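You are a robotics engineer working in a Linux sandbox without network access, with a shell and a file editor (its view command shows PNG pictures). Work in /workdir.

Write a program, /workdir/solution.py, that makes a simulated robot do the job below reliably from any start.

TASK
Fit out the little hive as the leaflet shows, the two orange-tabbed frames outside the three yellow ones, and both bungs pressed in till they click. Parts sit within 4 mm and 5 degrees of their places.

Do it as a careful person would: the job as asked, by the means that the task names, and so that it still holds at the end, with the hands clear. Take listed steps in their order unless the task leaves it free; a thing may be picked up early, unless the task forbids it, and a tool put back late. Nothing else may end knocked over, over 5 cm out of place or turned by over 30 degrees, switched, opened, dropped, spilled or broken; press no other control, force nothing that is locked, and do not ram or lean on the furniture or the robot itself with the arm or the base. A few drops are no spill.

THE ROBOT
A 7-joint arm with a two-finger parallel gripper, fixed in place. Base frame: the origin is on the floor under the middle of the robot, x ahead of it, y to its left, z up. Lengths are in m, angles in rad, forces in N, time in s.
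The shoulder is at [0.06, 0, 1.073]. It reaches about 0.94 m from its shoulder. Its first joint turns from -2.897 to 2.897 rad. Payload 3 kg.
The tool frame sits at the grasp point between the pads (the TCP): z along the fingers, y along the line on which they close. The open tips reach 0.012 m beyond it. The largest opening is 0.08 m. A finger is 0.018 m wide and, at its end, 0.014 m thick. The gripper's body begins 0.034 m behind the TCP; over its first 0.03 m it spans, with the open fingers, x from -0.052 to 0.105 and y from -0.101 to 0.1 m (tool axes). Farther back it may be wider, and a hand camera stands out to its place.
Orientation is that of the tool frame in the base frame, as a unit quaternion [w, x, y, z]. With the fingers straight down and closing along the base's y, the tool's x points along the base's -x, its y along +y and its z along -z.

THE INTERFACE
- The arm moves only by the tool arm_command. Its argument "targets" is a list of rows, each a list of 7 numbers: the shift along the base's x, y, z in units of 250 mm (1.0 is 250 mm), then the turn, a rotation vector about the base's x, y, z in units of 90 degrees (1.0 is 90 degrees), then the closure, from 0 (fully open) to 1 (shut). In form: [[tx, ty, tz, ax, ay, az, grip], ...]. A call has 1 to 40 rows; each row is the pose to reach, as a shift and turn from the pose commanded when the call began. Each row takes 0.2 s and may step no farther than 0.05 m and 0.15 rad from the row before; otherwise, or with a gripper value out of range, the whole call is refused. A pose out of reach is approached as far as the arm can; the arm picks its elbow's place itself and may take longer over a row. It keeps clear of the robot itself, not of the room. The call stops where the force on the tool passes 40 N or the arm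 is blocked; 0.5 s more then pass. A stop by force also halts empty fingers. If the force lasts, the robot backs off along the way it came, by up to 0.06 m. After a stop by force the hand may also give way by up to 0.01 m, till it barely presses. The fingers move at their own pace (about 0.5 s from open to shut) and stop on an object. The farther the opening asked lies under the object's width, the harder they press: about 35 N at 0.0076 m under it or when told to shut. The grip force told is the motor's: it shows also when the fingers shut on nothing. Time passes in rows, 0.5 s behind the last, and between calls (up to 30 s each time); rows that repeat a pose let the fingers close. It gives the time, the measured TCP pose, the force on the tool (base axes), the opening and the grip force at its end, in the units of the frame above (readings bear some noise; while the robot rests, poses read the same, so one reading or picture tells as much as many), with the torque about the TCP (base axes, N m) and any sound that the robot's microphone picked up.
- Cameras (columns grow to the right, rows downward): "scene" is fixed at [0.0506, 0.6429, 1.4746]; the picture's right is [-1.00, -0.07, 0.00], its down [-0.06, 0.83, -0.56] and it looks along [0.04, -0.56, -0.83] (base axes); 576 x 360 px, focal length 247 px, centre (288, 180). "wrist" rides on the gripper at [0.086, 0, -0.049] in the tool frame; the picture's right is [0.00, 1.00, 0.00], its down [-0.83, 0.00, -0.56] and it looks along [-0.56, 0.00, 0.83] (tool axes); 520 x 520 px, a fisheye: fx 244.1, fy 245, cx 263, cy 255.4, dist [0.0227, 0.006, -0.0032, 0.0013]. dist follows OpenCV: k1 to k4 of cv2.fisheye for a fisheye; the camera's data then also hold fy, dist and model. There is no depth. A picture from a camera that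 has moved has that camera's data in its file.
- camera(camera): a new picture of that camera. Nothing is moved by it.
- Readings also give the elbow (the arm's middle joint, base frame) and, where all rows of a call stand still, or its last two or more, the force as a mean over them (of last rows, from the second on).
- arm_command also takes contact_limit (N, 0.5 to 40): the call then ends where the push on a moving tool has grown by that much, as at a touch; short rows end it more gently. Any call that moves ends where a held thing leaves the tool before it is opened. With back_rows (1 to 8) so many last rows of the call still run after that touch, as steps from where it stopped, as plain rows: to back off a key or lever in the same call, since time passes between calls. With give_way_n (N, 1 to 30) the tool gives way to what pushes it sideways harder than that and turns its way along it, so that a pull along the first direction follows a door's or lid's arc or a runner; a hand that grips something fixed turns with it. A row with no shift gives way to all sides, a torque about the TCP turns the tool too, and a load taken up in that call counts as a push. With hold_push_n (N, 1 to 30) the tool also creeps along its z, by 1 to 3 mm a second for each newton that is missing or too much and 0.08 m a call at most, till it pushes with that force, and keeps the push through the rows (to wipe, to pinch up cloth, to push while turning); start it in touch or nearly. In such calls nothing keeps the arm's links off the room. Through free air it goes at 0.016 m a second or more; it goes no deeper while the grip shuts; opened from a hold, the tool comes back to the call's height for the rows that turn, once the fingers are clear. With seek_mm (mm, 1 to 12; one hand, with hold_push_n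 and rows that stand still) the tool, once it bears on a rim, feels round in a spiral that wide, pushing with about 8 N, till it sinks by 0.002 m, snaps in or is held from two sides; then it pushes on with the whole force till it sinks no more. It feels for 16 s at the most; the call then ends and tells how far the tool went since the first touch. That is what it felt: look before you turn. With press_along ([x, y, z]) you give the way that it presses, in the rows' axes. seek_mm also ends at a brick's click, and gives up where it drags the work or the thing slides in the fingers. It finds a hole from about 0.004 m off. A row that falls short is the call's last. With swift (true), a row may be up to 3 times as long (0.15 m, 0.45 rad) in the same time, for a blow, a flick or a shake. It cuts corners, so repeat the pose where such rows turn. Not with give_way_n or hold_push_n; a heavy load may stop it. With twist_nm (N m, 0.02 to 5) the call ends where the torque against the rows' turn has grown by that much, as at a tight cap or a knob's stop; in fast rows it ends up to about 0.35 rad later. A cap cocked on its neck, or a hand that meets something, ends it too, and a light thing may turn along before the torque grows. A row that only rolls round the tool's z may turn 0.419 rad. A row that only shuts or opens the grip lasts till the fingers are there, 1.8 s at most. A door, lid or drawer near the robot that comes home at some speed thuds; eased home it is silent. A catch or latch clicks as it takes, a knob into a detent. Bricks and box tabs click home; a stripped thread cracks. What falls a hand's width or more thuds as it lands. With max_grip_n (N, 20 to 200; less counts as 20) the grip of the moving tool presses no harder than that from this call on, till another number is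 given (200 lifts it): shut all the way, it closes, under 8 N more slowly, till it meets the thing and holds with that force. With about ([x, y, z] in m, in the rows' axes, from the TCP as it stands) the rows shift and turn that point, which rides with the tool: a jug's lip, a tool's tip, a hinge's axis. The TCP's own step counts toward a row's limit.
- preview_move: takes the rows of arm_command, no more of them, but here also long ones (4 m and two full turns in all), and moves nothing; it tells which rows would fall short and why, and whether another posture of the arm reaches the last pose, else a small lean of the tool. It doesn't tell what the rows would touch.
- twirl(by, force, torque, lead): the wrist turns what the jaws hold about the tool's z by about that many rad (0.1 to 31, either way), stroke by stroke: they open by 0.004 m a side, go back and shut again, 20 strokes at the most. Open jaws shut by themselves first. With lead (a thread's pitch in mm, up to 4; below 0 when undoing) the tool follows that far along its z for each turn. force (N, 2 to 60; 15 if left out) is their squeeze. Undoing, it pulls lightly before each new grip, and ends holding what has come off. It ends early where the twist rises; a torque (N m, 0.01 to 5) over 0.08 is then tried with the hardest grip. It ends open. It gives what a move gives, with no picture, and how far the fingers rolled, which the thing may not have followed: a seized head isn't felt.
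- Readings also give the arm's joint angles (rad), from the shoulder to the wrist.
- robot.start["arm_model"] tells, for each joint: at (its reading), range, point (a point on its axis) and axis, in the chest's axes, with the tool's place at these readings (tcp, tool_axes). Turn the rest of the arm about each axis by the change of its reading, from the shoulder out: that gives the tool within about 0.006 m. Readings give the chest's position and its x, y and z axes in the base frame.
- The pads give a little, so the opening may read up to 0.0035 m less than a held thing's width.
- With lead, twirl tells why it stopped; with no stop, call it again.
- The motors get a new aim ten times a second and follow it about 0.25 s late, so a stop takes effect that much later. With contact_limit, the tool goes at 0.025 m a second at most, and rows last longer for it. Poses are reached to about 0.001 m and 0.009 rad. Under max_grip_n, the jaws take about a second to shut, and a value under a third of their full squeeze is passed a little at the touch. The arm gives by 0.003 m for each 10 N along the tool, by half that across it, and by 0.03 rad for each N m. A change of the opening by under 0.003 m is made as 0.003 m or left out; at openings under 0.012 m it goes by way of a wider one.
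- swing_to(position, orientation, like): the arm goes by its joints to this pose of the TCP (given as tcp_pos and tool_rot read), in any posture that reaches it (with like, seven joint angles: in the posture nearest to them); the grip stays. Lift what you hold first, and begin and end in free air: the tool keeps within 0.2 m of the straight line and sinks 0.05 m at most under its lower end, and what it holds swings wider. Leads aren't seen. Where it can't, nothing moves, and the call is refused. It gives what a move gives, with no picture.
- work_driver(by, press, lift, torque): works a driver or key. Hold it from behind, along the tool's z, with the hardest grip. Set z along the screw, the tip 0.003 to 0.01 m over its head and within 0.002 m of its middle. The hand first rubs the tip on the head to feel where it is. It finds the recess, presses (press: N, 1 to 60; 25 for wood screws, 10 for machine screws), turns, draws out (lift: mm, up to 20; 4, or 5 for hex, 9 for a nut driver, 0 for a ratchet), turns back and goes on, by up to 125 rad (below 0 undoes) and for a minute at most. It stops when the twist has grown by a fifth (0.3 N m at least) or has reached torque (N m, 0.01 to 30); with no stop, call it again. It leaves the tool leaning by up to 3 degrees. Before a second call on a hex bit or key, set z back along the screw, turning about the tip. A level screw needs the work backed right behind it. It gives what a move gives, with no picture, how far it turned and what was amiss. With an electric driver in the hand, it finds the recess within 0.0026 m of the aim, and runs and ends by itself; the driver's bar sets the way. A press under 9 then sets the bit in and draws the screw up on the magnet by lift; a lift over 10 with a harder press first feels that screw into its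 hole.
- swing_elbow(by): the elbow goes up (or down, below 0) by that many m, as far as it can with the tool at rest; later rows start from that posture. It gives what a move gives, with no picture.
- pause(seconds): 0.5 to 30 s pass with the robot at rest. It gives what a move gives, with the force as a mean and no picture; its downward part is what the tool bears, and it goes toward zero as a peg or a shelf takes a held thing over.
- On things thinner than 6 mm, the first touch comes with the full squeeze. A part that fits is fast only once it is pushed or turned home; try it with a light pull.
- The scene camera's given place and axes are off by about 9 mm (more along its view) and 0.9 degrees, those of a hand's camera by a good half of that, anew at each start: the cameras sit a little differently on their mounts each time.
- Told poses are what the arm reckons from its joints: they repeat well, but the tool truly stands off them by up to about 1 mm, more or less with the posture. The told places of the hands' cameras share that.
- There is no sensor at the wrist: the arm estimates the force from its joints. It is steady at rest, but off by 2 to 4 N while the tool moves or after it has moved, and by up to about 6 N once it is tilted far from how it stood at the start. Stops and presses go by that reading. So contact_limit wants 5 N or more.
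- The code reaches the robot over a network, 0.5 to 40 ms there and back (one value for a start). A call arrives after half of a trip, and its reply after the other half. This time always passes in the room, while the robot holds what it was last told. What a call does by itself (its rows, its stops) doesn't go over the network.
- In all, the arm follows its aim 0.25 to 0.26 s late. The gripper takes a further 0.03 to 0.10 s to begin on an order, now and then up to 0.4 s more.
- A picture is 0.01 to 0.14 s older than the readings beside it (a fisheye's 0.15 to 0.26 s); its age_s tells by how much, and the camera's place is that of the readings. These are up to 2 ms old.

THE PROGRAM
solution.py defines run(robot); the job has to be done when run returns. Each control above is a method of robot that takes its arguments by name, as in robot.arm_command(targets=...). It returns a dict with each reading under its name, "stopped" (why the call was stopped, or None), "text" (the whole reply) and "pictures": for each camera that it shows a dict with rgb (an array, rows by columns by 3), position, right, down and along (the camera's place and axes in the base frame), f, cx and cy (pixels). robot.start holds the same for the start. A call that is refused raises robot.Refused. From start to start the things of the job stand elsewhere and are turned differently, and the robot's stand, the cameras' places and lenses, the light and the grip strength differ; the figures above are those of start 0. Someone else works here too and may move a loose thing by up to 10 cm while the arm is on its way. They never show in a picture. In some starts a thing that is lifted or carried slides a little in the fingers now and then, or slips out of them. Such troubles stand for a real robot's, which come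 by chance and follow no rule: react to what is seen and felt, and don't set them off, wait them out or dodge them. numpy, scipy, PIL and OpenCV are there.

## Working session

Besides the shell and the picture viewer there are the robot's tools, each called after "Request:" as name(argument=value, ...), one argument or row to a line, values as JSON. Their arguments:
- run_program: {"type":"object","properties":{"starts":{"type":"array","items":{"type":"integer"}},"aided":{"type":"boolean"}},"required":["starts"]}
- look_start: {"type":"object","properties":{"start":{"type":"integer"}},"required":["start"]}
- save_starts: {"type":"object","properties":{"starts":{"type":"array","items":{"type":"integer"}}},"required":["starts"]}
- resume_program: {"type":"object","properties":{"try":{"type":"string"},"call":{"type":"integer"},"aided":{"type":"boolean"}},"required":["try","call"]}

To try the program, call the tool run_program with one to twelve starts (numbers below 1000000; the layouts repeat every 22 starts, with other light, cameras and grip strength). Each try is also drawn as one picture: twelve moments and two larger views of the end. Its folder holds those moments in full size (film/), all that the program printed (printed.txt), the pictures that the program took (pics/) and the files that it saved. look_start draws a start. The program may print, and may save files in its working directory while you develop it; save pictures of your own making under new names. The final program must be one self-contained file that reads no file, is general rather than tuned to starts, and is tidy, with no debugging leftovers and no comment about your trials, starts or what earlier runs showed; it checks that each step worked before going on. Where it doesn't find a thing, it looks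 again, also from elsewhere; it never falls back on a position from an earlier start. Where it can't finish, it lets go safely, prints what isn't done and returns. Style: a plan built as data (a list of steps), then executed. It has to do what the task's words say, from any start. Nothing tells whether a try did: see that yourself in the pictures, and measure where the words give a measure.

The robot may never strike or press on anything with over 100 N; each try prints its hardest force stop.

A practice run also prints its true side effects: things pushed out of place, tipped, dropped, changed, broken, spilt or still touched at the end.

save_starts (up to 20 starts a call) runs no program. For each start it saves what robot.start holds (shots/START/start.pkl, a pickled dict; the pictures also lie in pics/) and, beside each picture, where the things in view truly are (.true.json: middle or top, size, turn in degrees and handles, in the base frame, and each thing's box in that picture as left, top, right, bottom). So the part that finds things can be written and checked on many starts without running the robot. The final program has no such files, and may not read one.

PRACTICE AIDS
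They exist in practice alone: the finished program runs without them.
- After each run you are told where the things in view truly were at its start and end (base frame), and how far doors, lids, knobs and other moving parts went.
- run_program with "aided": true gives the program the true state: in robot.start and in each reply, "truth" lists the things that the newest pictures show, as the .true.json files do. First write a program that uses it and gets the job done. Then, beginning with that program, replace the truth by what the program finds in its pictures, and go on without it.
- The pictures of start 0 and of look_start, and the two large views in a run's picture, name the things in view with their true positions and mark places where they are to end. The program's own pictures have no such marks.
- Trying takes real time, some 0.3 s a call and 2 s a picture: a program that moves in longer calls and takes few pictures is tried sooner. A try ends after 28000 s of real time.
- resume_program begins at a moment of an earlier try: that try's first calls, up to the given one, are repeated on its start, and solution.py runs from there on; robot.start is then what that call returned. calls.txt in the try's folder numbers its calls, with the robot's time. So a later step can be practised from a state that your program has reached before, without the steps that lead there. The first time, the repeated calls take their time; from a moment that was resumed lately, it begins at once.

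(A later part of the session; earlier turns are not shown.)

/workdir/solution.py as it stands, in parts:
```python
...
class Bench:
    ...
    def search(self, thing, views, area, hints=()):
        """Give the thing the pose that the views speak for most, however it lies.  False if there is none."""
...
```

```bash
cd /workdir; cat src/a_geometry.py src/c_vision.py
```

```text
"""Fit out the little hive as its leaflet shows.

The hand camera is calibrated on the spot, and every thing is found by fitting
a model of its edges to the pictures.  Grips are chosen by checking reach and
clearance against those models.  The job itself is the list PLAN near the end.
"""
import copy
import itertools
from dataclasses import dataclass, field, replace
from functools import cached_property

import cv2
import numpy as np
from numpy.linalg import inv
from scipy.ndimage import distance_transform_cdt, gaussian_filter
from scipy.optimize import least_squares
from scipy.spatial import ConvexHull, cKDTree
from scipy.spatial.distance import cdist
from scipy.spatial.transform import Rotation

MM = 0.001
DEG = np.pi / 180
def log(*a): print(*[np.round(np.array(x, float), 2).tolist() if isinstance(x, (float, np.floating, np.ndarray)) else x for x in a], file=open("log.txt", "a"), flush=True) #DEV
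def off(a, b): return np.r_[(inv(a) @ b)[:3, 3] / MM, rotvec(inv(a) @ b) / DEG].round(1) #DEV


# ---------------------------------------------------------------- poses

def shift(x=0.0, y=0.0, z=0.0):
    pose = np.eye(4)
    pose[:3, 3] = x, y, z
    return pose


def at(x, y, z):
    """A shift given in mm."""
    return shift(x * MM, y * MM, z * MM)


def turn(x=0.0, y=0.0, z=0.0):
    """The pose that turns by this rotation vector."""
    pose = np.eye(4)
    pose[:3, :3] = cv2.Rodrigues(np.array([x, y, z], float))[0]
    return pose


def apply(pose, points):
    return points @ pose[:3, :3].T + pose[:3, 3]


def apply_each(poses, points):
    return points @ poses[:, :3, :3].transpose(0, 2, 1) + poses[:, None, :3, 3]


def rotvec(pose):
    return Rotation.from_matrix(pose[:3, :3]).as_rotvec()


def heading(pose, axis=0):
    return np.arctan2(pose[1, axis], pose[0, axis])


def wrap(angle):
    return (angle + np.pi) % (2 * np.pi) - np.pi


def unit(vectors):
    return vectors / (np.linalg.norm(vectors, axis=-1, keepdims=True) + 1e-12)


def turned_up(pose, up, about):
    """The pose, turned about a point of its own frame till a direction of that frame points straight up."""
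    now, point = pose[:3, :3] @ up, apply(pose, about)
    axis = np.cross(now, (0, 0, 1))
    return shift(*point) @ turn(*(unit(axis) * np.arctan2(np.linalg.norm(axis), now[2]))) @ shift(*-point) @ pose


def poses_between(a, b, count):
    """So many poses on the straight way from one to the other, both ends included."""
    way, twist = (b - a)[:3, 3], rotvec(b @ inv(a))
    return [shift(*(a[:3, 3] + t * way)) @ turn(*(t * twist)) @ shift(*-a[:3, 3]) @ a for t in np.linspace(0, 1, count)]


def apart(a, b):
    """Distance and angle between two poses."""
    return np.linalg.norm(a[:3, 3] - b[:3, 3]), np.linalg.norm(rotvec(inv(a) @ b))


# ---------------------------------------------------------------- shapes

def box(colour, x, y, z):
    """A convex piece.  Sizes are in mm; a single number is a half width."""
    spans = [(-s, s) if np.isscalar(s) else s for s in (x, y, z)]
    return colour, np.array(list(itertools.product(*spans)), float)


def prism(colour, axis, span, outline):
    """An outline in the other two axes, drawn out along one axis."""
    return colour, np.array([np.insert(np.array(p, float), axis, s) for s in span for p in outline])


def rod(colour, *rings, x=0.0):
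    """A round piece, given by its rings (radius, z)."""
    return colour, np.array([(x + r * np.cos(a), r * np.sin(a), z) for r, z in rings for a in np.arange(24) * 15 * DEG])


def mirrored(axis, *pieces):
    sign = np.where(np.arange(3) == axis, -1, 1)
    return [*pieces, *[(colour, corners * sign) for colour, corners in pieces]]


class Shape:
    """A rigid thing made of convex pieces, with points along its edges and on its faces."""

    def __init__(self, pieces, pitch=3.0):
        self.colours = np.array([colour for colour, _ in pieces])
        self.pieces = [corners * MM for _, corners in pieces]
        self.corners = np.vstack(self.pieces)
        self.low, self.high = self.corners.min(0), self.corners.max(0)
        self.middle = (self.low + self.high) / 2
        self.radius = np.linalg.norm(self.corners - self.middle, axis=1).max()
        hulls = [ConvexHull(corners) for corners in self.pieces]
        planes = [np.unique(hull.equations.round(7), axis=0) for hull in hulls]
        self.planes = np.vstack(planes)
        self.first = np.cumsum([0] + [len(p) for p in planes[:-1]])
        self._sample_edges(hulls, pitch * MM)
        self._sample_faces(hulls, pitch * MM)
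        self.balance = self.face.mean(0)

    def _sample_edges(self, hulls, pitch):
        rows = []
        for owner, hull in enumerate(hulls):
            for i, j in ((i, j) for i, near in enumerate(hull.neighbors) for j in near if j > i):
                one, two = hull.equations[i, :3], hull.equations[j, :3]
                if one @ two < 0.9999:
                    a, b = hull.points[np.intersect1d(hull.simplices[i], hull.simplices[j])]
                    count = max(1, round(np.linalg.norm(b - a) / pitch))
                    rows += [np.r_[a + (b - a) * (k + 0.5) / count, unit(b - a), one, two, owner]
                             for k in range(count)]
        rows = np.array(rows)
        points, one, two = rows[:, :3], rows[:, 6:9], rows[:, 9:12]
        own = self.colours[rows[:, 12].astype(int)]
        beyond = [self.colour_at(points + 0.15 * MM * way) for way in (one - two, two - one, one + two)]
        seam = ((beyond[0] == own) & (beyond[1] == "") | (beyond[1] == own) & (beyond[0] == "")) & (beyond[2] == "")
        buried = (beyond[0] != "") & (beyond[1] != "") & (beyond[2] != "")
        keep = ~seam & ~buried
        self.edge, self.tangent, self.one, self.two = points[keep], rows[keep, 3:6], one[keep], two[keep]
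        self.smooth = (self.one * self.two).sum(1) > 0.95
        self.outline = np.vstack([self.corners, self.edge])

    def _sample_faces(self, hulls, pitch):
        random = np.random.default_rng(0)
        points, normals, colours = [], [], []
        for colour, hull in zip(self.colours, hulls):
            for (a, b, c), plane in zip(hull.points[hull.simplices], hull.equations):
                area = np.linalg.norm(np.cross(b - a, c - a)) / 2
                weights = random.dirichlet((1.5, 1.5, 1.5), int(area / (1.6 * pitch) ** 2 + random.random()))
                points += list(weights @ (a, b, c))
                normals += [plane[:3]] * len(weights)
                colours += [colour] * len(weights)
        points, normals = np.array(points), np.array(normals)
        keep = self.distance(points + 0.15 * MM * normals) > 0
        self.face, self.normal, self.face_colour = points[keep], normals[keep], np.array(colours)[keep]

    def _gaps(self, points):
        return np.maximum.reduceat(points @ self.planes[:, :3].T + self.planes[:, 3], self.first, axis=-1)

    def distance(self, points):
        """How far the points lie outside, at the least; below zero inside."""
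        return self._gaps(points).min(-1)

    def colour_at(self, points):
        gaps = self._gaps(points)
        return np.where(gaps.min(1) < 0, self.colours[gaps.argmin(1)], "")

    def first_hit(self, eye, points, grow=-0.05 * MM):
        """The share of the way from the eye to each point that is free of the shape, and the piece that ends it."""
        rays = points - eye
        nearest = np.clip(rays @ (self.middle - eye) / (rays * rays).sum(1), 0, 1)
        close = np.linalg.norm(eye + nearest[:, None] * rays - self.middle, axis=1) < self.radius + grow + MM
        share, piece = np.ones(len(points)), np.zeros(len(points), int)
        if close.any():
            outside = (self.planes[:, :3] @ eye + self.planes[:, 3] - grow).astype(np.float32)
            rate = (rays[close] @ self.planes[:, :3].T + 1e-12).astype(np.float32)
            crossing = -outside / rate
            enters = np.maximum(np.maximum.reduceat(np.where(rate < 0, crossing, 0), self.first, axis=1), 0)
            leaves = np.minimum.reduceat(np.where(rate > 0, crossing, 1), self.first, axis=1)
            enters[enters >= np.minimum(leaves, 1)] = 1
            share[close], piece[close] = enters.min(1), enters.argmin(1)
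        return share, piece

    def hides(self, eye, points, grow=-0.05 * MM):
        """Which of the points can't be seen from the eye."""
        return self.first_hit(eye, points, grow)[0] < 1

    def shows_edges(self, eye):
        """Which of the edge points show as edges from the eye."""
        sight = unit(eye - self.edge)
        one, two = (sight * self.one).sum(1), (sight * self.two).sum(1)
        able = np.where(self.smooth, one * two <= 0, np.maximum(one, two) > 0.02)
        able &= np.abs((sight * self.tangent).sum(1)) < 0.97
        able[able] = ~self.hides(eye, self.edge[able] + 0.5 * MM * sight[able])
        return able


def gap(one, two, enough=15 * MM):
    """The clearance between two placed shapes, as far as it matters; below zero where they overlap."""
    (a, pose_a), (b, pose_b) = one, two
    least = enough
    if np.linalg.norm(apply(pose_a, a.middle) - apply(pose_b, b.middle)) < a.radius + b.radius + enough:
        b_in_a = inv(pose_a) @ pose_b
        corners = apply(b_in_a, b.corners)
        if (corners.min(0) < a.high + enough).all() and (corners.max(0) > a.low - enough).all():
            for shape, points in ((a, apply(b_in_a, b.outline)), (b, apply(inv(b_in_a), a.corners))):
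                points = points[((points > shape.low - enough) & (points < shape.high + enough)).all(1)]
                least = min(least, shape.distance(points).min(initial=enough))
    return least


def clearance(parts, others):
    return min([gap(part, other) for part in parts for other in others], default=1.0)


# ---------------------------------------------------------------- pictures

class View:
    """A picture of the hand camera, with the state of the hand when it was taken."""

    def __init__(self, picture, tool, opening, mount):
        self.rgb = np.asarray(picture["rgb"], np.uint8)
        self.image = cv2.GaussianBlur(self.rgb.astype(np.float32), (0, 0), 0.6)
        self.focal = np.array([picture["f"], picture["fy"]])
        self.centre = np.array([picture["cx"], picture["cy"]])
        self.bend = np.r_[picture["dist"][::-1], 1.0]
        self.told = shift(*picture["position"])
        axes = np.array([picture["right"], picture["down"], picture["along"]]).T
        self.told[:3, :3] = Rotation.from_matrix(axes).as_matrix()
        self.tool, self.opening = tool, opening
        self.load = []
        self.likeness = {}
        self.set_mount(mount)

    def imagined(self, tool):
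        """What this view would be with the tool, and all that it holds, at another pose."""
        view, change = copy.copy(self), tool @ inv(self.tool)
        view.tool, view.pose, view.eye = tool, change @ self.pose, apply(change, self.eye)
        view.load = [(shape, change @ pose) for shape, pose in self.load]
        return view

    def set_mount(self, mount):
        self.pose = self.told @ shift(*mount[3:]) @ turn(*mount[:3])
        self.eye = self.pose[:3, 3]

    def pixels(self, points):
        local = (points - self.eye) @ self.pose[:3, :3]
        off = np.hypot(local[..., 0], local[..., 1]) + 1e-12
        angle = np.arctan2(off, local[..., 2])
        return local[..., :2] * (angle * np.polyval(self.bend, angle ** 2) / off)[..., None] * self.focal + self.centre

    def rays(self, pixels):
        flat = (pixels - self.centre) / self.focal
        angle = bent = np.linalg.norm(flat, axis=-1, keepdims=True)
        for _ in range(6):
            angle = bent / np.polyval(self.bend, angle ** 2)
        return np.concatenate([unit(flat) * np.sin(angle), np.cos(angle)], -1) @ self.pose[:3, :3].T

    def on_level(self, pixels, height):
        rays = self.rays(pixels)
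        return self.eye + rays * ((height - self.eye[2]) / np.minimum(rays[..., 2:], -1e-6))

    def shows(self, points, others=()):
        """Which points are in the picture and hidden neither by the hand, nor its load, nor the other things."""
        pixels = self.pixels(points)
        size = np.array(self.rgb.shape[1::-1])
        seen = (np.abs(pixels - size / 2) < size / 2 - 6).all(1)
        seen &= np.linalg.norm((pixels - self.centre) / self.focal, axis=1) < 1.1
        _, *fingers = hand_parts(self.tool, self.opening)
        screens = [(*near, 1.5 * MM) for near in fingers + self.load] + [(*other, 0.5 * MM) for other in others]
        for shape, pose, grow in screens:
            back = inv(pose)
            seen[seen] = ~shape.hides(apply(back, self.eye), apply(back, points[seen]), grow)
        local, eye = apply(inv(self.tool), points), apply(inv(self.tool), self.eye)
        behind = local[:, 2] - eye[2] < (local[:, 0] - eye[0]) * (-32 * MM - eye[2]) / (20 * MM - eye[0])
        return seen & ~behind

    def sample(self, pixels, image=None):
        pixels = pixels.astype(np.float32)
        return cv2.remap(self.image if image is None else image, pixels[..., 0], pixels[..., 1],
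                         cv2.INTER_LINEAR, borderMode=cv2.BORDER_REPLICATE)


def visible_edges(shape, pose, view, others=()):
    """Indices of the shape's edge points that should show as edges in the view."""
    index = np.flatnonzero(shape.shows_edges(apply(inv(pose), view.eye)))
    return index[view.shows(apply(pose, shape.edge[index]), others)]


class Edges:
    """What a view shows across each visible edge point of a thing, up to `reach` pixels to either side."""
    STEP = 0.5

    def __init__(self, shape, pose, view, others, reach):
        self.index = visible_edges(shape, pose, view, others)
        self.view, self.reach = view, reach
        self.points = apply(pose, shape.edge[self.index])
        pixels = view.pixels(self.points)
        slope = np.stack([view.pixels(self.points + 0.1 * MM * e) - pixels for e in np.eye(3)], -1) / (0.1 * MM)
        along = np.einsum("nij,nj->ni", slope, shape.tangent[self.index] @ pose[:3, :3].T)
        self.length, along = np.linalg.norm(along, axis=1) * MM, unit(along)
        across = along[:, ::-1] * (1, -1)
        self.rate = np.einsum("ni,nij->nj", across, slope)
        self.offsets = np.arange(-reach, reach + 0.1, self.STEP)
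        self.strength = self.peak = self.place = np.zeros((len(pixels), len(self.offsets)))
        if not len(pixels):
            return
        wider = np.arange(-reach - 1.5, reach + 1.6, self.STEP)
        line = pixels[:, None] + wider[:, None] * across[:, None]
        colour = sum(view.sample(line + k * along[:, None]) for k in (-1.2, 0, 1.2)) / 3
        step = np.linalg.norm(colour[:, 4:] - colour[:, :-4], axis=2)
        before, here, after = step[:, :-2], step[:, 1:-1], step[:, 2:]
        faint = 7 + 0.09 * colour[:, 3:-3].mean(2)
        self.strength = here ** 2 / (here ** 2 + faint ** 2)
        self.peak = self.strength * ((here >= before) & (here > after))
        nudge = (after - before) / np.maximum(4 * here - 2 * before - 2 * after, 1e-3)
        self.place = self.offsets + self.STEP * np.clip(nudge, -0.5, 0.5)

    def jacobian(self, frame):
        """Pixels across the edge for each small turn and shift of the thing in this frame."""
        return np.c_[np.cross(self.points - frame[:3, 3], self.rate) @ frame[:3, :3], self.rate @ frame[:3, :3]]

    def match(self, expected, width):
        """For each point, the picture's edge nearest to the expected offset, and a weight for it."""
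        weights = self.peak * np.exp(-0.5 * ((self.place - expected[:, None]) / width) ** 2)
        best = np.arange(len(weights)), weights.argmax(1)
        return self.place[best], weights[best]

    def votes(self, expected, width):
        """For each column of expected offsets, how well the picture's edges agree with it."""
        near = np.exp(-0.5 * ((self.offsets[:, None] - self.offsets) / width) ** 2)
        merit = np.minimum(self.peak ** 2 @ near, np.max(self.peak ** 2, axis=1, keepdims=True))
        merit[:, [0, -1]] = merit.mean(1, keepdims=True)
        bins = np.clip((expected + self.reach) / self.STEP + 0.5, 0, len(self.offsets) - 1).astype(int)
        return np.take_along_axis(merit, bins, 1).sum(0)


def settle(edges, jacobians, start, widths):
    """Robust least squares on matched edges; the unknowns are scaled to a spread of one."""
    answer = np.zeros(len(start))
    for width in widths:
        normal, right = np.eye(len(start)) * 2.0, -2.0 * start
        for seen, jacobian in zip(edges, jacobians):
            offset, weight = seen.match(jacobian @ answer, width)
            normal += jacobian.T * weight @ jacobian
            right += jacobian.T * weight @ offset
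        answer = np.linalg.solve(normal, right)
    return answer


def fit(shape, pose, views, frame, spread, others=(), rounds=3):
    """Move the pose till the shape's edges lie on the views' edges.

    `spread` tells how far off it may be, as turns about and shifts along the frame's axes.
    Returns the pose and the share of its visible edges that are there.
    """
    spread = np.asarray(spread, float)
    scale = np.diag(spread)[:, spread > 0]
    total = np.zeros(scale.shape[1])
    random = np.random.default_rng(1)

    def moved(by):
        step = scale @ by
        return frame @ shift(*step[3:]) @ turn(*step[:3]) @ inv(frame) @ pose

    for search in (1.0, 0.3, 0, 0)[-rounds - 1:]:
        nearest = min(np.linalg.norm(view.eye - apply(pose, shape.middle)) for view in views)
        sway = np.linalg.norm(spread[3:]) + np.linalg.norm(spread[:3]) * shape.radius
        reach = int(np.clip(1.3 * search * sway * 245 / nearest, 4, 30))
        edges = [Edges(shape, moved(total), view, others, reach) for view in views]
        edges = [seen for seen in edges if len(seen.index)]
        if sum(len(seen.index) for seen in edges) < 12:
            return pose, 0.0
        jacobians = [seen.jacobian(frame) @ scale for seen in edges]
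        if search:
            best = np.zeros(len(total))
            for size in search * np.array([1, 0.4, 0.15]):
                tries = best + size * np.r_[[0 * best], random.uniform(-1.6, 1.6, (700, len(best)))]
                width = max(0.9, 0.22 * reach * size / search)
                votes = sum(seen.votes(j @ tries.T, width) for seen, j in zip(edges, jacobians))
                best = tries[np.argmax(votes * np.exp(-0.02 * ((total + tries) ** 2).sum(1)))]
            total = total + best
        else:
            step = settle(edges, jacobians, total, (1.5, 1.2, 1.0, 0.8, 0.8))
            total = total + step
    found = np.concatenate([seen.match(j @ step, 1.0)[1] for seen, j in zip(edges, jacobians)])
    return moved(total), found.mean()


def fit_standing(shape, pose, views, others=(), astray=8 * MM, askew=5 * DEG):
    """The fit of a thing that rests on something level."""
    return fit(shape, pose, views, shift(*apply(pose, shape.middle)), (0, 0, askew, astray, astray, 0), others)


def fit_freely(kind, pose, views, others, size):
    """The fit of a thing that may be tilted in any way.  A round one is given the roll that makes its x level."""
    spread = size * np.array([6 * DEG, 6 * DEG, 6 * DEG * (not kind.round), 4 * MM, 4 * MM, 4 * MM])
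    pose, share = fit(kind.shape, pose, views, pose @ shift(*kind.shape.middle), spread, others)
    return pose @ turn(z=-np.arctan2(pose[2, 0], pose[2, 1]) * kind.round), share


def lengthwise(shape, pose, view):
    """How far a long thing lies off this pose along its x.  Its ends tell, so edges count by their length in the picture."""
    found = []
    for x in np.arange(-6, 7) * 12 * MM:
        fitted = fit(shape, pose @ shift(x), [view], pose @ shift(x) @ shift(*shape.middle),
                     (DEG, DEG, 2 * DEG, 6 * MM, 6 * MM, 1.5 * MM))[0]
        edges, away = Edges(shape, fitted, view, (), 3), abs((inv(pose) @ fitted)[0, 3])
        support = (edges.match(np.zeros(len(edges.index)), 1.5)[1] - 0.35) @ edges.length
        found.append((support - 15 * (away > 9 * MM), away))
    log("   lengthwise", np.array(found)[:, 0].round(), max(found)[1] / MM) #DEV
    return max(found)[1]


def best_views(shape, pose, views, others, count=4):
    """The views that show most of the placed shape."""
    middle = apply(pose, shape.middle)
    return sorted(views, key=lambda v: -len(visible_edges(shape, pose, v, others)) / np.linalg.norm(v.eye - middle))[:count]


def mount_from_features(views):
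    """How the camera sits on the hand, from spots that show in more than one view."""
    sift, matcher = cv2.SIFT_create(1200, contrastThreshold=0.012), cv2.BFMatcher()
    spots = []
    for view in views:
        keys, codes = sift.detectAndCompute(cv2.cvtColor(view.rgb, cv2.COLOR_RGB2GRAY), None)
        rays = view.rays(np.array([key.pt for key in keys]) - 0.25)
        clear = view.shows(view.eye + 0.3 * rays)
        spots.append((rays[clear] @ view.pose[:3, :3], codes[clear]))
    pairs = []
    for i, j in itertools.combinations(range(len(views)), 2):
        if 0.03 < np.linalg.norm(views[i].eye - views[j].eye) < 0.4:
            pairs += [(i, j, *spots[i][0][a.queryIdx], *spots[j][0][a.trainIdx])
                      for a, b in matcher.knnMatch(spots[i][1], spots[j][1], k=2) if a.distance < 0.7 * b.distance]
    pairs = np.array(pairs).reshape(-1, 8)
    told = np.array([view.told for view in views])

    def misfit(mount, some):
        poses = told @ shift(*mount[3:]) @ turn(*mount[:3])
        one, two = poses[some[:, 0].astype(int)], poses[some[:, 1].astype(int)]
        a = np.einsum("nij,nj->ni", one[:, :3, :3], some[:, 2:5])
        b = np.einsum("nij,nj->ni", two[:, :3, :3], some[:, 5:8])
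        base = unit(one[:, :3, 3] - two[:, :3, 3])
        across = np.cross(base, a), np.cross(base, b)
        return 245 * (across[0] * b).sum(1) / np.sqrt((across[0] ** 2 + across[1] ** 2).sum(1))

    mount = np.zeros(6)
    for width in (5, 2, 1, 0.5):
        good = pairs[np.abs(misfit(mount, pairs)) < 4 * width]
        mount = least_squares(lambda m: np.r_[misfit(m, good), m / 0.02], mount,
                              loss="cauchy", f_scale=width, x_scale=0.01).x
    return mount


def mount_from_edges(views, mount, standing):
    """Refine the mount together with the table's height and the poses of things that stand on it.

    `standing` is a list of (shape, pose).  Returns the mount and the new poses.
    """
    poses = [pose for _, pose in standing]
    mount_spread = np.array([0.005] * 3 + [2 * MM] * 3)
    spread = np.array([0, 0, 0.02, 2 * MM, 2 * MM, 2 * MM])
    for widths in ((2.5, 2, 1.5), (1.2, 1, 0.8, 0.8)):
        edges, jacobians = [], []
        for k, (shape, _) in enumerate(standing):
            others = [(standing[n][0], poses[n]) for n in range(len(poses)) if n != k]
            for view in views:
                seen = Edges(shape, poses[k], view, others, 5)
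                own = seen.jacobian(shift(*poses[k][:3, 3])) * spread
                jacobian = np.zeros((len(own), 7 + 3 * len(poses)))
                jacobian[:, :6] = -seen.jacobian(view.pose) * mount_spread
                jacobian[:, [7 + 3 * k, 8 + 3 * k, 9 + 3 * k, 6]] = own[:, 2:]
                edges.append(seen)
                jacobians.append(jacobian)
        step = settle(edges, jacobians, np.zeros(7 + 3 * len(poses)), widths)
        mount = mount + step[:6] * mount_spread
        for view in views:
            view.set_mount(mount)
        for k, pose in enumerate(poses):
            yaw, x, y, z = step[[7 + 3 * k, 8 + 3 * k, 9 + 3 * k, 6]] * spread[2:]
            poses[k] = shift(*(pose[:3, 3] + (x, y, z))) @ turn(z=yaw) @ shift(*-pose[:3, 3]) @ pose
    return mount, poses
```

```bash
cd /workdir; cat src/d_search.py
```

```text
# ---------------------------------------------------------------- finding things

# log(red/green), log(blue/green) and log(green), each against the table's; then how much they vary.
TINTS = {
    "table": (0.01, 0.0, -0.05, 0.038, 0.038, 0.4),
    "blue": (-0.35, 0.28, 0.3, 0.09, 0.08, 0.45),
    "green": (-0.4, -0.2, -0.6, 0.14, 0.14, 0.7),
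    "red": (0.76, 0.06, -0.4, 0.17, 0.08, 0.45),
    "orange": (0.53, -0.29, -0.15, 0.12, 0.1, 0.45),
    "comb": (0.45, -0.47, -0.4, 0.11, 0.11, 0.65),
    "yellow": (0.01, -0.54, 0.55, 0.06, 0.13, 0.38),
    "sheet": (0.04, -0.43, 0.3, 0.065, 0.1, 0.7),
    "gold": (0.19, -0.46, 0.15, 0.1, 0.13, 0.5),
    "cork": (0.14, -0.22, 0.3, 0.065, 0.06, 0.45),
    "pine": (0.03, -0.125, 0.72, 0.06, 0.06, 0.22),
    "wood": (0.09, -0.16, 0.15, 0.07, 0.07, 0.6),
    "slate": (-0.085, 0.1, 0.43, 0.04, 0.05, 0.25),
    "grey": (-0.07, 0.07, 0.3, 0.055, 0.07, 0.5),
    "white": (-0.11, 0.12, 0.9, 0.05, 0.07, 0.25),
    "dark": (-0.16, 0.055, -0.6, 0.06, 0.06, 0.5),
    "stripes": (0.0, 0.0, 0.0, 0.03, 0.03, 0.3),
}


def strangeness(view, colour, table_rgb):
    """For each pixel, how far its tint is from that material's: the square of the distance, in spreads."""
    if colour == "stripes":
        light = np.log(view.image.mean(2) + 8)
        ripple = np.clip(400 * np.abs(light - cv2.GaussianBlur(light, (0, 0), 2)), 0, 100)
        return np.float32((100 - cv2.medianBlur(np.uint8(ripple), 11)) / 15) ** 2
    logs = np.log((view.image / table_rgb + 0.05) / 1.05)
    tint = np.dstack([logs[..., 0] - logs[..., 1], logs[..., 2] - logs[..., 1], logs[..., 1]])
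    return (((tint - TINTS[colour][:3]) / TINTS[colour][3:]) ** 2).sum(2).astype(np.float32)


def likeness(view, pixels, colour, table_rgb):
    """For each of the pixels, how much it looks like that material: 0 to 1."""
    if colour not in view.likeness:
        own, table = (strangeness(view, c, table_rgb) for c in (colour, "table"))
        view.likeness[colour] = np.uint8(0.5 + 255 * np.clip(0.5 + (table - own) / 4, 0, 1) / (1 + (own / 7) ** 3))
    return view.sample(pixels, view.likeness[colour]) / 255


def colour_share(shape, pose, views, table_rgb, others=(), only=None):
    """How much of the thing's visible surface has the colour that it should have."""
    values = []
    for view in views:
        eye = apply(inv(pose), view.eye)
        sight = unit(eye - shape.face)
        index = np.flatnonzero(((sight * shape.normal).sum(1) > 0.3) & np.isin(shape.face_colour, only or list(TINTS)))
        index = index[::1 + len(index) // 400]
        index = index[view.shows(apply(pose, shape.face[index]), others)]
        index = index[~shape.hides(eye, shape.face[index] + 0.5 * MM * sight[index])]
        for colour in set(shape.face_colour[index]):
            pixels = view.pixels(apply(pose, shape.face[index[shape.face_colour[index] == colour]]))
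            values += list(likeness(view, pixels[None], colour, table_rgb)[0])
    return np.sum(values) / (len(values) + 3)


def stencil(shape, rest, colours):
    """Points of the resting thing that show from above, and points beside it: (place, colour, weight)."""
    random = np.random.default_rng(2)
    above = apply(inv(rest), np.array([0, 0, 50.0]))
    top = np.flatnonzero((shape.normal @ rest[2, :3] > 0.6) & np.isin(shape.face_colour, colours))
    top = top[~shape.hides(above, shape.face[top] + 0.5 * MM * rest[2, :3])]
    marks = []
    for colour in set(shape.face_colour[top]):
        points = apply(rest, shape.face[top[shape.face_colour[top] == colour]])
        inside = points[random.permutation(len(points))[:60]]
        angles = random.uniform(0, 2 * np.pi, 1500)
        beside = points[random.integers(len(points), size=1500)] + 12 * MM * np.c_[np.cos(angles), np.sin(angles), 0 * angles]
        beside = beside[cKDTree(points[:, :2]).query(beside[:, :2])[0] > 7 * MM][:60]
        marks += [(p, colour, 1 / len(inside)) for p in inside] + [(p, colour, -0.7 / len(beside)) for p in beside]
    count = len(set(shape.face_colour[top]))
    return [(p, colour, weight / count) for p, colour, weight in marks]


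def likely_poses(kind, rests, views, table, table_rgb, area, others, count):
    """The resting poses within the area (low and high corner) that the colours speak for most."""
    cell, layer = 4 * MM, 7 * MM
    rim = int(kind.shape.radius / cell) + 6
    xs, ys = (np.arange(low - rim * cell, high + rim * cell, cell) for low, high in zip(*area))
    floor = np.stack(np.meshgrid(xs, ys, [0.0], indexing="ij"), -1).reshape(-1, 3)
    maps = {}

    def votes(colour, level):
        if (colour, level) not in maps:
            points = floor + (0, 0, table + level * layer)
            total, weight = np.zeros(len(points)), np.full(len(points), 0.3)
            for view in views:
                near = np.minimum((0.35 / np.linalg.norm(points - view.eye, axis=1)) ** 2, 2) * view.shows(points, others)
                pixels = view.pixels(points).reshape(len(xs), len(ys), 2)
                total += near * likeness(view, pixels, colour, table_rgb).ravel()
                weight += near
            maps[colour, level] = (total / weight).reshape(len(xs), len(ys)).astype(np.float32)
        return maps[colour, level]

    peaks = []
    for rest in rests:
        marks = stencil(kind.shape, rest, kind.colours)
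        round_ = kind.round and abs(rest[2, 2]) > 0.99
        for yaw in [0.0] if round_ else np.arange(0, 2 * np.pi, min(12 * DEG, 7 * MM / kind.shape.radius)):
            score = np.zeros((len(xs) - 2 * rim, len(ys) - 2 * rim), np.float32)
            places = apply(turn(z=yaw), np.array([mark[0] for mark in marks]))
            for (x, y, z), (_, colour, weight) in zip(places, marks):
                i, j = rim + round(x / cell), rim + round(y / cell)
                score += np.float32(weight) * votes(colour, round(z / layer))[i:i + len(score), j:j + score.shape[1]]
            best = (score >= cv2.dilate(score, np.ones((7, 7)))) & (score > 0.12)
            peaks += [(score[i, j], shift(xs[i + rim], ys[j + rim], table) @ turn(z=yaw) @ rest)
                      for i, j in np.argwhere(best)]
    poses = []
    for _, pose in sorted(peaks, key=lambda peak: -peak[0])[:400]:
        if len(poses) < count and not any(kind.same(pose, other, 15 * MM, 20 * DEG) for other in poses):
            poses.append(pose)
    return poses


class Clues:
    """The colours and edges in a view that the known things don't account for."""
    BLURS = (5.0, 3.0, 1.5)

    def __init__(self, view, colours, known, table, table_rgb):
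        self.view = view
        size = view.rgb.shape[1::-1]
        rays = view.rays(np.dstack(np.meshgrid(*[np.arange(0.5, n, 2) for n in size])))
        ends = (view.eye + rays * np.minimum((view.eye[2] - table) / np.maximum(-rays[..., 2:], 1e-3), 1)).reshape(-1, 3)
        expected = np.full(len(ends), "table", object)
        for shape, pose in known:
            share, piece = shape.first_hit(apply(inv(pose), view.eye), apply(inv(pose), ends))
            ends = view.eye + share[:, None] * (ends - view.eye)
            expected[share < 1] = shape.colours[piece[share < 1]]

        def picture(values):
            return cv2.resize(np.float32(values).reshape(rays.shape[:2]), size, interpolation=cv2.INTER_NEAREST)

        def density(colour):
            return (1 + strangeness(view, colour, table_rgb) / 8) ** -5.5 / np.prod(TINTS[colour][3:]) / 1000

        self.depth = picture(np.linalg.norm(ends - view.eye, axis=1) * view.shows(ends))
        usual = 0.004 + np.max([density(colour) * cv2.dilate(picture(expected == colour), np.ones((3, 3)))
                                for colour in set(expected) & set(TINTS)], 0)
        own = np.array([0.005 + density(colour) for colour in colours], np.float32)
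        self.evidence = np.float16((own - usual) / (own + usual))
        self.grain = self._grain(known)

    def _grain(self, known):
        """The edges as vectors, whose angle is twice the edge's: one picture for each blur."""
        image = self.view.image
        slope = cv2.Sobel(image, -1, 0, 1, scale=0.25) - 1j * cv2.Sobel(image, -1, 1, 0, scale=0.25)
        grain = (slope ** 2).sum(2) / ((np.abs(slope) ** 2).sum(2) + (7 + 0.09 * image.mean(2)) ** 2)
        explained = np.zeros(grain.shape, np.uint8)
        for shape, pose in known:
            index = visible_edges(shape, pose, self.view)
            for along in (-MM, 0, MM):
                row, column, shown = self.spots(apply(pose, shape.edge[index] + along * shape.tangent[index]))
                explained[row[shown], column[shown]] = 1
        grain[(cv2.dilate(explained, np.ones((3, 3))) > 0) | (self.depth == 0)] = 0
        blurred = (blur * gaussian_filter(grain, blur) for blur in self.BLURS)
        return [np.int8(np.round(127 * np.array([one.real, one.imag]) / np.maximum(np.abs(one), 1))) for one in blurred]

    def spots(self, points):
        """The row and column of each point, and whether it shows at all."""
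        column, row = np.moveaxis(np.clip(self.view.pixels(points) + 0.5, 0, len(self.depth) - 1).astype(int), -1, 0)
        return row, column, np.linalg.norm(points - self.view.eye, axis=-1) < self.depth[row, column] + 4 * MM

    def colour(self, points, colours):
        """For points with these colours (by number): the evidence from -1 to 1, and whether they show at all."""
        row, column, shown = self.spots(points)
        return self.evidence[colours, row, column] * shown, shown

    def edge(self, points, ahead, sharpness):
        """For edge points, each with a point a little ahead on its edge: the evidence from -1 to 1."""
        row, column, shown = self.spots(points)
        along = (self.view.pixels(ahead) - self.view.pixels(points)) @ (1, 1j) + 1e-9
        twice, (x, y) = along / along.conj(), self.grain[sharpness][:, row, column]
        return (x * twice.real + y * twice.imag) / 127 * shown


class Hunt:
    """The search for a thing that may lie in any way, within a box (low and high corner)."""
    CELL = 4 * MM
    # What colours and edges count for a pose, and what overlap and hovering (per m) count against it.
    COLOUR, EDGE, OVERLAP, HOVER = 2.0, 3.0, 1.5, 10.0

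    def __init__(self, kind, views, known, table, table_rgb, bounds):
        self.kind, self.shape, self.bounds = kind, kind.shape, bounds
        self.random = np.random.default_rng(3)
        self.colours = sorted(set(self.shape.face_colour) & set(TINTS))
        self.clues = [Clues(view, self.colours, known, table, table_rgb) for view in views]
        self.ways = unit(self.random.normal(size=(250, 3)))
        self.exposed = np.array([np.maximum(self.shape.normal @ way, 0)
                                 * ~self.shape.hides(self.shape.middle + 0.3 * way, self.shape.face + 0.5 * MM * way)
                                 for way in self.ways])
        self.outlined = np.array([self.shape.shows_edges(self.shape.middle + 0.3 * way) for way in self.ways])
        xs, ys, zs = axes = [np.arange(low, high, self.CELL) for low, high in bounds.T]
        self.solid = np.tile(zs < table - 2 * MM, (len(xs), len(ys), 1))
        for shape, pose in known:
            corners = apply(pose, shape.corners)
            i, j, k = (slice(*np.searchsorted(axis, (span.min(), span.max()))) for axis, span in zip(axes, corners.T))
            for x, solid in zip(xs[i], self.solid[i, j, k]):
                cells = np.stack(np.broadcast_arrays(x, ys[j, None], zs[k]), -1)
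                solid |= shape.distance(apply(inv(pose), cells)) < -1.5 * MM
        self.air = distance_transform_cdt(~self.solid).astype(np.uint8)

    def marks(self, count):
        """Some of the thing's face points, a fair number of each colour, with colours and weights; and some edge points."""
        faces = [np.flatnonzero(self.shape.face_colour == colour) for colour in self.colours]
        shares = np.sqrt([len(face) for face in faces])
        picked = [self.random.permutation(face)[:int(count * share / shares.sum()) + 1] for face, share in zip(faces, shares)]
        sizes = [len(some) for some in picked]
        return (np.concatenate(picked), np.repeat(range(len(faces)), sizes), np.repeat(shares / shares.sum() / sizes, sizes),
                self.random.permutation(len(self.shape.edge))[:count])

    def score(self, poses, marks, sharpness=2):
        """How much the clues speak for each pose, less what of the thing would be inside others or in the air."""
        index, colours, weights, rim = marks
        points, edge = apply_each(poses, self.shape.face[index]), apply_each(poses, self.shape.edge[rim])
        ahead = apply_each(poses, self.shape.edge[rim] + MM * self.shape.tangent[rim])
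        total = 0
        for clues in self.clues:
            eye = np.einsum("nij,ni->nj", poses[:, :3, :3], clues.view.eye - poses[:, :3, 3]) - self.shape.middle
            way = (eye @ self.ways.T).argmax(1)
            total += self.COLOUR * (self.exposed[:, index][way] * clues.colour(points, colours)[0]) @ weights
            total += self.EDGE * (self.outlined[:, rim][way] * clues.edge(edge, ahead, sharpness)).mean(1)
        inside = self.solid[self.cell(points)] @ weights
        afloat = self.air[self.cell(edge)].min(1) * self.CELL
        return total / len(self.clues) - self.OVERLAP * inside - self.HOVER * np.maximum(afloat - 10 * MM, 0)

    def cell(self, points):
        cells = np.clip((points - self.bounds[0]) / self.CELL + 0.5, 0, np.array(self.solid.shape) - 1)
        return tuple(np.moveaxis(cells.astype(int), -1, 0))

    def agreement(self, spots):
        """For each colour and spot, how much the views agree that the colour is there."""
        seen = [clues.colour(spots, np.arange(len(self.colours))[:, None]) for clues in self.clues]
        return sum(np.float32(evidence) for evidence, _ in seen) / (0.7 + sum(shown for _, shown in seen))

    def guesses(self, count):
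        """Poses that put some point of the thing where its colour shows in all views."""
        spots = self.bounds[0] + np.argwhere(~self.solid[::2, ::2]) * (2, 2, 1) * self.CELL
        merit = np.hstack([self.agreement(some) for some in np.array_split(spots, 30)]).clip(0).astype(float) ** 6 + 1e-12
        poses = np.tile(np.eye(4), (count, 1, 1))
        poses[:, :3, :3] = Rotation.random(count, random_state=self.random).as_matrix()
        index, colours, *_ = self.marks(300)
        anchors = self.random.integers(len(index), size=count)
        for colour, row in enumerate(merit):
            some = colours[anchors] == colour
            poses[some, :3, 3] = (self.random.choice(spots, some.sum(), p=row / row.sum())
                                  - np.einsum("nij,nj->ni", poses[some, :3, :3], self.shape.face[index[anchors[some]]]))
        return poses

    def varied(self, poses, count, size):
        """For each pose: itself, some that are turned over, and others at random around it."""
        steps = np.tile(np.eye(4), (len(poses), count, 1, 1))
        scale = size * self.random.uniform(0.2, 1, (len(poses), count, 1))
        turns = self.random.normal(0, 20 * DEG, (len(poses), count, 3)) * scale
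        turns[:, 1:4] = np.eye(3) * self.random.choice([np.pi, np.pi / 2, -np.pi / 2], (len(poses), 3, 1))
        steps[..., :3, :3] = Rotation.from_rotvec(turns.reshape(-1, 3)).as_matrix().reshape(-1, count, 3, 3)
        steps[..., :3, 3] = (self.random.normal(0, 0.2 * self.shape.radius, turns.shape) * scale
                             + self.shape.middle - steps[..., :3, :3] @ self.shape.middle)
        steps[:, 0] = np.eye(4)
        return poses[:, None] @ steps

    def best(self, count):
        """The likeliest poses, unlike each other."""
        poses = self.guesses(12000)
        marks = self.marks(50)
        scores = np.concatenate([self.score(some, marks, 0) for some in np.split(poses, 12)])
        for keep, size, marks, sharpness in ((240, 1, 70, 0), (120, 0.7, 90, 0), (60, 0.4, 130, 1), (30, 0.25, 200, 1),
                                             (count, 0.12, 300, 2)):
            poses, marks = self.unlike(poses[np.argsort(-scores)], keep), self.marks(marks)
            for _ in range(3):
                tries = self.varied(poses, 14 + 480 // keep, size)
                table = np.concatenate([self.score(some, marks, sharpness)
                                        for some in np.array_split(tries.reshape(-1, 4, 4), 4)]).reshape(len(poses), -1)
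                poses, scores = tries[np.arange(len(poses)), table.argmax(1)], table.max(1)
        return list(poses)

    def unlike(self, poses, count):
        """The first so many poses, leaving out those that are much like an earlier one."""
        poses = poses[:4 * count]
        middles = poses[:, :3, :3] @ self.shape.middle + poses[:, :3, 3]
        alike = cdist(middles, middles) < 0.2 * self.shape.radius
        for axis in [2] if self.kind.round else [2, 0]:
            cosines = poses[:, :3, axis] @ poses[:, :3, axis].T
            alike &= (cosines if axis == 2 or len(self.kind.twins) == 1 else np.abs(cosines)) > np.cos(14 * DEG)
        kept = []
        for k in range(len(poses)):
            if len(kept) < count and not alike[k, kept].any():
                kept.append(k)
        return poses[kept]
```

```bash
cd /workdir && ls -la . src dev && cat dev/build.py && wc -l src/* && python3 -c "import pyflakes; print(pyflakes.__version__)"
```

```text
.:
total 156
drwxr-xr-x   8 agent agent   4096 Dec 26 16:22 .
drwxr-xr-x  22 root  root    4096 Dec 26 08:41 ..
drwxr-xr-x   2 agent agent   4096 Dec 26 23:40 dev
-rw-r--r--   1 agent agent    657 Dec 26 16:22 log.txt
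drwxr-xr-x   2 agent agent   4096 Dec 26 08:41 pics
drwxr-xr-x 176 agent agent   4096 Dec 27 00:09 runs
drwxr-xr-x  28 agent agent   4096 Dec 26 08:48 shots
-rw-r--r--   1 agent agent 121110 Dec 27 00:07 solution.py
drwxr-xr-x   2 agent agent   4096 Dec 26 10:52 src
drwxr-xr-x   3 agent agent   4096 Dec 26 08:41 start0

dev:
total 9716
drwxr-xr-x 2 agent agent    4096 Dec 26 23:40 .
drwxr-xr-x 8 agent agent    4096 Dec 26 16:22 ..
-rw-r--r-- 1 agent agent    2252 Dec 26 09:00 ba.py
-rw-r--r-- 1 agent agent    1108 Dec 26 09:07 base.py
-rw-r--r-- 1 agent agent     401 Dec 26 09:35 build.py
-rw-r--r-- 1 agent agent     176 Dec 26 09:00 cal006.npy
-rw-r--r-- 1 agent agent     334 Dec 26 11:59 ed.py
-rw-r--r-- 1 agent agent    2160 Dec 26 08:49 geo.py
-rw-r--r-- 1 agent agent     614 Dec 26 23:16 hive_moves.py
-rw-r--r-- 1 agent agent    1541 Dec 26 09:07 kin.py
-rw-r--r-- 1 agent agent     835 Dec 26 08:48 lay.py
-rw-r--r-- 1 agent agent    5306 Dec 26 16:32 lib.py
-rw-r--r-- 1 agent agent     426 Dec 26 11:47 looks.py
-rw-r--r-- 1 agent agent 2229514 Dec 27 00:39 m.png
-rw-r--r-- 1 agent agent 5806505 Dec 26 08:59 m2.png
-rw-r--r-- 1 agent agent    1796 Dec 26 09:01 meas.py
-rw-r--r-- 1 agent agent    2038 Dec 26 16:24 mk_cases.py
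-rw-r--r-- 1 agent agent     563 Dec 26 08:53 mont.py
-rw-r--r-- 1 agent agent     196 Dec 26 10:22 mount14.pkl
-rw-r--r-- 1 agent agent    3160 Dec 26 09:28 mounts.pkl
-rw-r--r-- 1 agent agent     941 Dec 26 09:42 mounts12.pkl
-rw-r--r-- 1 agent agent    1277 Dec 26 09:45 plan_lay.py
-rw-r--r-- 1 agent agent    1601 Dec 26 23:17 resume.py
-rw-r--r-- 1 agent agent     488 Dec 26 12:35 sh.sh
-rw-r--r-- 1 agent agent    1912 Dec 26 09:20 survey_old.py
-rw-r--r-- 1 agent agent    1191 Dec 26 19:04 t_65.py
-rw-r--r-- 1 agent agent     616 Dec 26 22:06 t_75.py
-rw-r--r-- 1 agent agent    1671 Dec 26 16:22 t_again.py
-rw-r--r-- 1 agent agent     872 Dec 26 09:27 t_cal.py
-rw-r--r-- 1 agent agent    1722 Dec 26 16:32 t_cases.py
-rw-r--r-- 1 agent agent     401 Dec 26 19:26 t_coax.py
-rw-r--r-- 1 agent agent    2016 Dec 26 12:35 t_col.py
-rw-r--r-- 1 agent agent    1558 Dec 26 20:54 t_drop.py
-rw-r--r-- 1 agent agent    1285 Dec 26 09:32 t_find.py
-rw-r--r-- 1 agent agent    1062 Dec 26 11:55 t_hand.py
-rw-r--r-- 1 agent agent     988 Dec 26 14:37 t_held.py
-rw-r--r-- 1 agent agent     908 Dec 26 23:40 t_home.py
-rw-r--r-- 1 agent agent    1883 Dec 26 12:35 t_hunt.py
-rw-r--r-- 1 agent agent    1786 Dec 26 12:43 t_hunt2.py
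-rw-r--r-- 1 agent agent    1203 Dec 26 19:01 t_mem.py
-rw-r--r-- 1 agent agent    1282 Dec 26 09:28 t_mod.py
-rw-r--r-- 1 agent agent    2977 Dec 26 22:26 t_moved.py
-rw-r--r-- 1 agent agent    1009 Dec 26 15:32 t_next.py
-rw-r--r-- 1 agent agent    1506 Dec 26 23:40 t_plan.py
-rw-r--r-- 1 agent agent    1317 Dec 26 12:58 t_route.py
-rw-r--r-- 1 agent agent    1379 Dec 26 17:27 t_slid.py
-rw-r--r-- 1 agent agent     513 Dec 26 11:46 t_state.py
-rw-r--r-- 1 agent agent     922 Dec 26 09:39 t_stock.py
-rw-r--r-- 1 agent agent     458 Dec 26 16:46 t_stock2.py
-rw-r--r-- 1 agent agent    2089 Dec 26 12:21 t_tint.py
-rw-r--r-- 1 agent agent 1661304 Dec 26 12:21 tints.pkl
-rw-r--r-- 1 agent agent     624 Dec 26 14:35 tries.py
-rw-r--r-- 1 agent agent     671 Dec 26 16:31 v_cases.py
-rw-r--r-- 1 agent agent     540 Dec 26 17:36 v_stuck.py
-rw-r--r-- 1 agent agent     961 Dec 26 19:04 v_table.py
-rw-r--r-- 1 agent agent     531 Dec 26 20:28 verdict.py
-rw-r--r-- 1 agent agent    1568 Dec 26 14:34 verify.py
-rw-r--r-- 1 agent agent    1470 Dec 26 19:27 x_coax.py
-rw-r--r-- 1 agent agent    1242 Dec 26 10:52 x_data.py
-rw-r--r-- 1 agent agent    2472 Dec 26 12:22 x_drop.py
-rw-r--r-- 1 agent agent    2041 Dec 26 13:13 x_log.py
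-rw-r--r-- 1 agent agent    1807 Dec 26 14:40 x_slip.py

src:
total 144
drwxr-xr-x 2 agent agent  4096 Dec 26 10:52 .
drwxr-xr-x 8 agent agent  4096 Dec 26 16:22 ..
-rw-r--r-- 1 agent agent  9774 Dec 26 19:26 a_geometry.py
-rw-r--r-- 1 agent agent 12204 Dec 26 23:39 b_models.py
-rw-r--r-- 1 agent agent 13977 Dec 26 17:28 c_vision.py
-rw-r--r-- 1 agent agent 17303 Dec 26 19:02 d_search.py
-rw-r--r-- 1 agent agent  8759 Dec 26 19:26 e_arm.py
-rw-r--r-- 1 agent agent 19365 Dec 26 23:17 f_bench.py
-rw-r--r-- 1 agent agent 19507 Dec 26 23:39 g_planner.py
-rw-r--r-- 1 agent agent 16989 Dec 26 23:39 h_job.py
-rw-r--r-- 1 agent agent  3232 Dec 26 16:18 i_plan.py
import glob,sys
src=''.join(open(f).read() for f in sorted(glob.glob('/workdir/src/*.py')))
if 'final' in sys.argv: src=''.join(l for l in src.splitlines(True) if not l.rstrip().endswith('#DEV'))
for a in sys.argv[1:]:
    if a.endswith('.py'): src+='\n\n'+open(a).read()
open('/workdir/solution.py','w').write(src.rstrip()+'\n')
compile(src,'solution.py','exec');print(len(src.splitlines()),'lines')
   223 src/a_geometry.py
   224 src/b_models.py
   269 src/c_vision.py
   293 src/d_search.py
   176 src/e_arm.py
   358 src/f_bench.py
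   343 src/g_planner.py
   355 src/h_job.py
    62 src/i_plan.py
  2303 totalTraceback (most recent call last):
  File "<string>", line 1, in <module>
    import pyflakes; print(pyflakes.__version__)
    ^^^^^^^^^^^^^^^
ModuleNotFoundError: No module named 'pyflakes'
```

```bash
cd /workdir && python3 dev/build.py final && cat > dev/lint.py <<'E'
import ast,re,builtins,collections
s=open('/workdir/solution.py').read();t=ast.parse(s)
loads=collections.Counter();attrs=collections.Counter()
for n in ast.walk(t):
    if isinstance(n,ast.Name) and isinstance(n.ctx,ast.Load): loads[n.id]+=1
    if isinstance(n,ast.Attribute) and isinstance(n.ctx,ast.Load): attrs[n.attr]+=1
strs={n.value for n in ast.walk(t) if isinstance(n,ast.Constant) and isinstance(n.value,str)}
top=set()
for n in t.body:
    if isinstance(n,(ast.Import,ast.ImportFrom)):
        for a in n.names:
            nm=(a.asname or a.name).split('.')[0];top.add(nm)
            if not loads[nm]: print('unused import',nm)
    elif isinstance(n,(ast.FunctionDef,ast.ClassDef)):
        top.add(n.name)
        if not loads[n.name]: print('unused def',n.name)
    elif isinstance(n,ast.Assign):
        for x in n.targets:
            for m in ast.walk(x):
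                if isinstance(m,ast.Name):
                    top.add(m.id)
                    if not loads[m.id]: print('unused const',m.id)
for c in t.body:
    if isinstance(c,ast.ClassDef):
        for f in c.body:
            if isinstance(f,ast.FunctionDef) and not f.name.startswith('__') and not attrs[f.name] and f.name not in strs: print('unused method',c.name,f.name)
stored=set()
for n in ast.walk(t):
    if isinstance(n,ast.Attribute) and isinstance(n.ctx,ast.Store): stored.add(n.attr)
print('attrs never read',[a for a in stored if not attrs[a]])
def funcs(n):
    for c in n.body:
        if isinstance(c,ast.FunctionDef): yield c
        elif isinstance(c,ast.ClassDef): yield from funcs(c)
for f in funcs(t):
    st=set();ld=set();args=set()
    for n in ast.walk(f):
        if isinstance(n,ast.Name): (st if isinstance(n.ctx,ast.Store) else ld).add(n.id)
        if isinstance(n,ast.arg): args.add(n.arg)
        if isinstance(n,ast.FunctionDef) and n is not f: st.add(n.name)
        if isinstance(n,ast.ExceptHandler) and n.name: st.add(n.name)
    for v in st-ld-{'_'}: print('unused local',f.name,v)
    for v in args-ld-{'self','_'}: print('unused arg',f.name,v)
    for v in ld-st-args-top-set(dir(builtins)): print('UNDEFINED',f.name,v)
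for i,l in enumerate(s.splitlines(),1):
    if len(l)>130: print('long',i,len(l))
    if l!=l.rstrip(): print('trail',i)
    if re.search(r'\b(log|off)\(|pickle|open\(|DEV|truth|imwrite|\.save\(',l): print('sus',i,l.strip())
for m in re.finditer(r'\n{4,}',s): print('blank',s[:m.start()].count('\n'))
for m in re.finditer(r'\n\n\n +\S',s): print('blank2',s[:m.start()].count('\n'))
E
python3 dev/lint.py; grep -n "#DEV" src/*.py | wc -l; grep -n "print(" solution.py
```

```text
2278 lines
unused def run
unused method View on_level
attrs never read []
unused local __init__ solid
sus 716 # log(red/green), log(blue/green) and log(green), each against the table's; then how much they vary.
sus 741 light = np.log(view.image.mean(2) + 8)
sus 744 logs = np.log((view.image / table_rgb + 0.05) / 1.05)
long 1797 132
25
1144:            print(f"No swing: {refusal}")
1919:                print(f"{step.words}: {trouble}")
1988:                    print(trouble)
2174:                print(f"{step.words}: the {thing.name} has left its place")
2199:                print(f"On the way back: {trouble}")
2273:        print(f"Stopped: {trouble}.")
2277:        print(f"The hand could not stand clear: {trouble}.")
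2278:    print(f"Not done: {'; '.join(step.words for step in job.todo())}." if job.todo() else "The hive is fitted out.")
```

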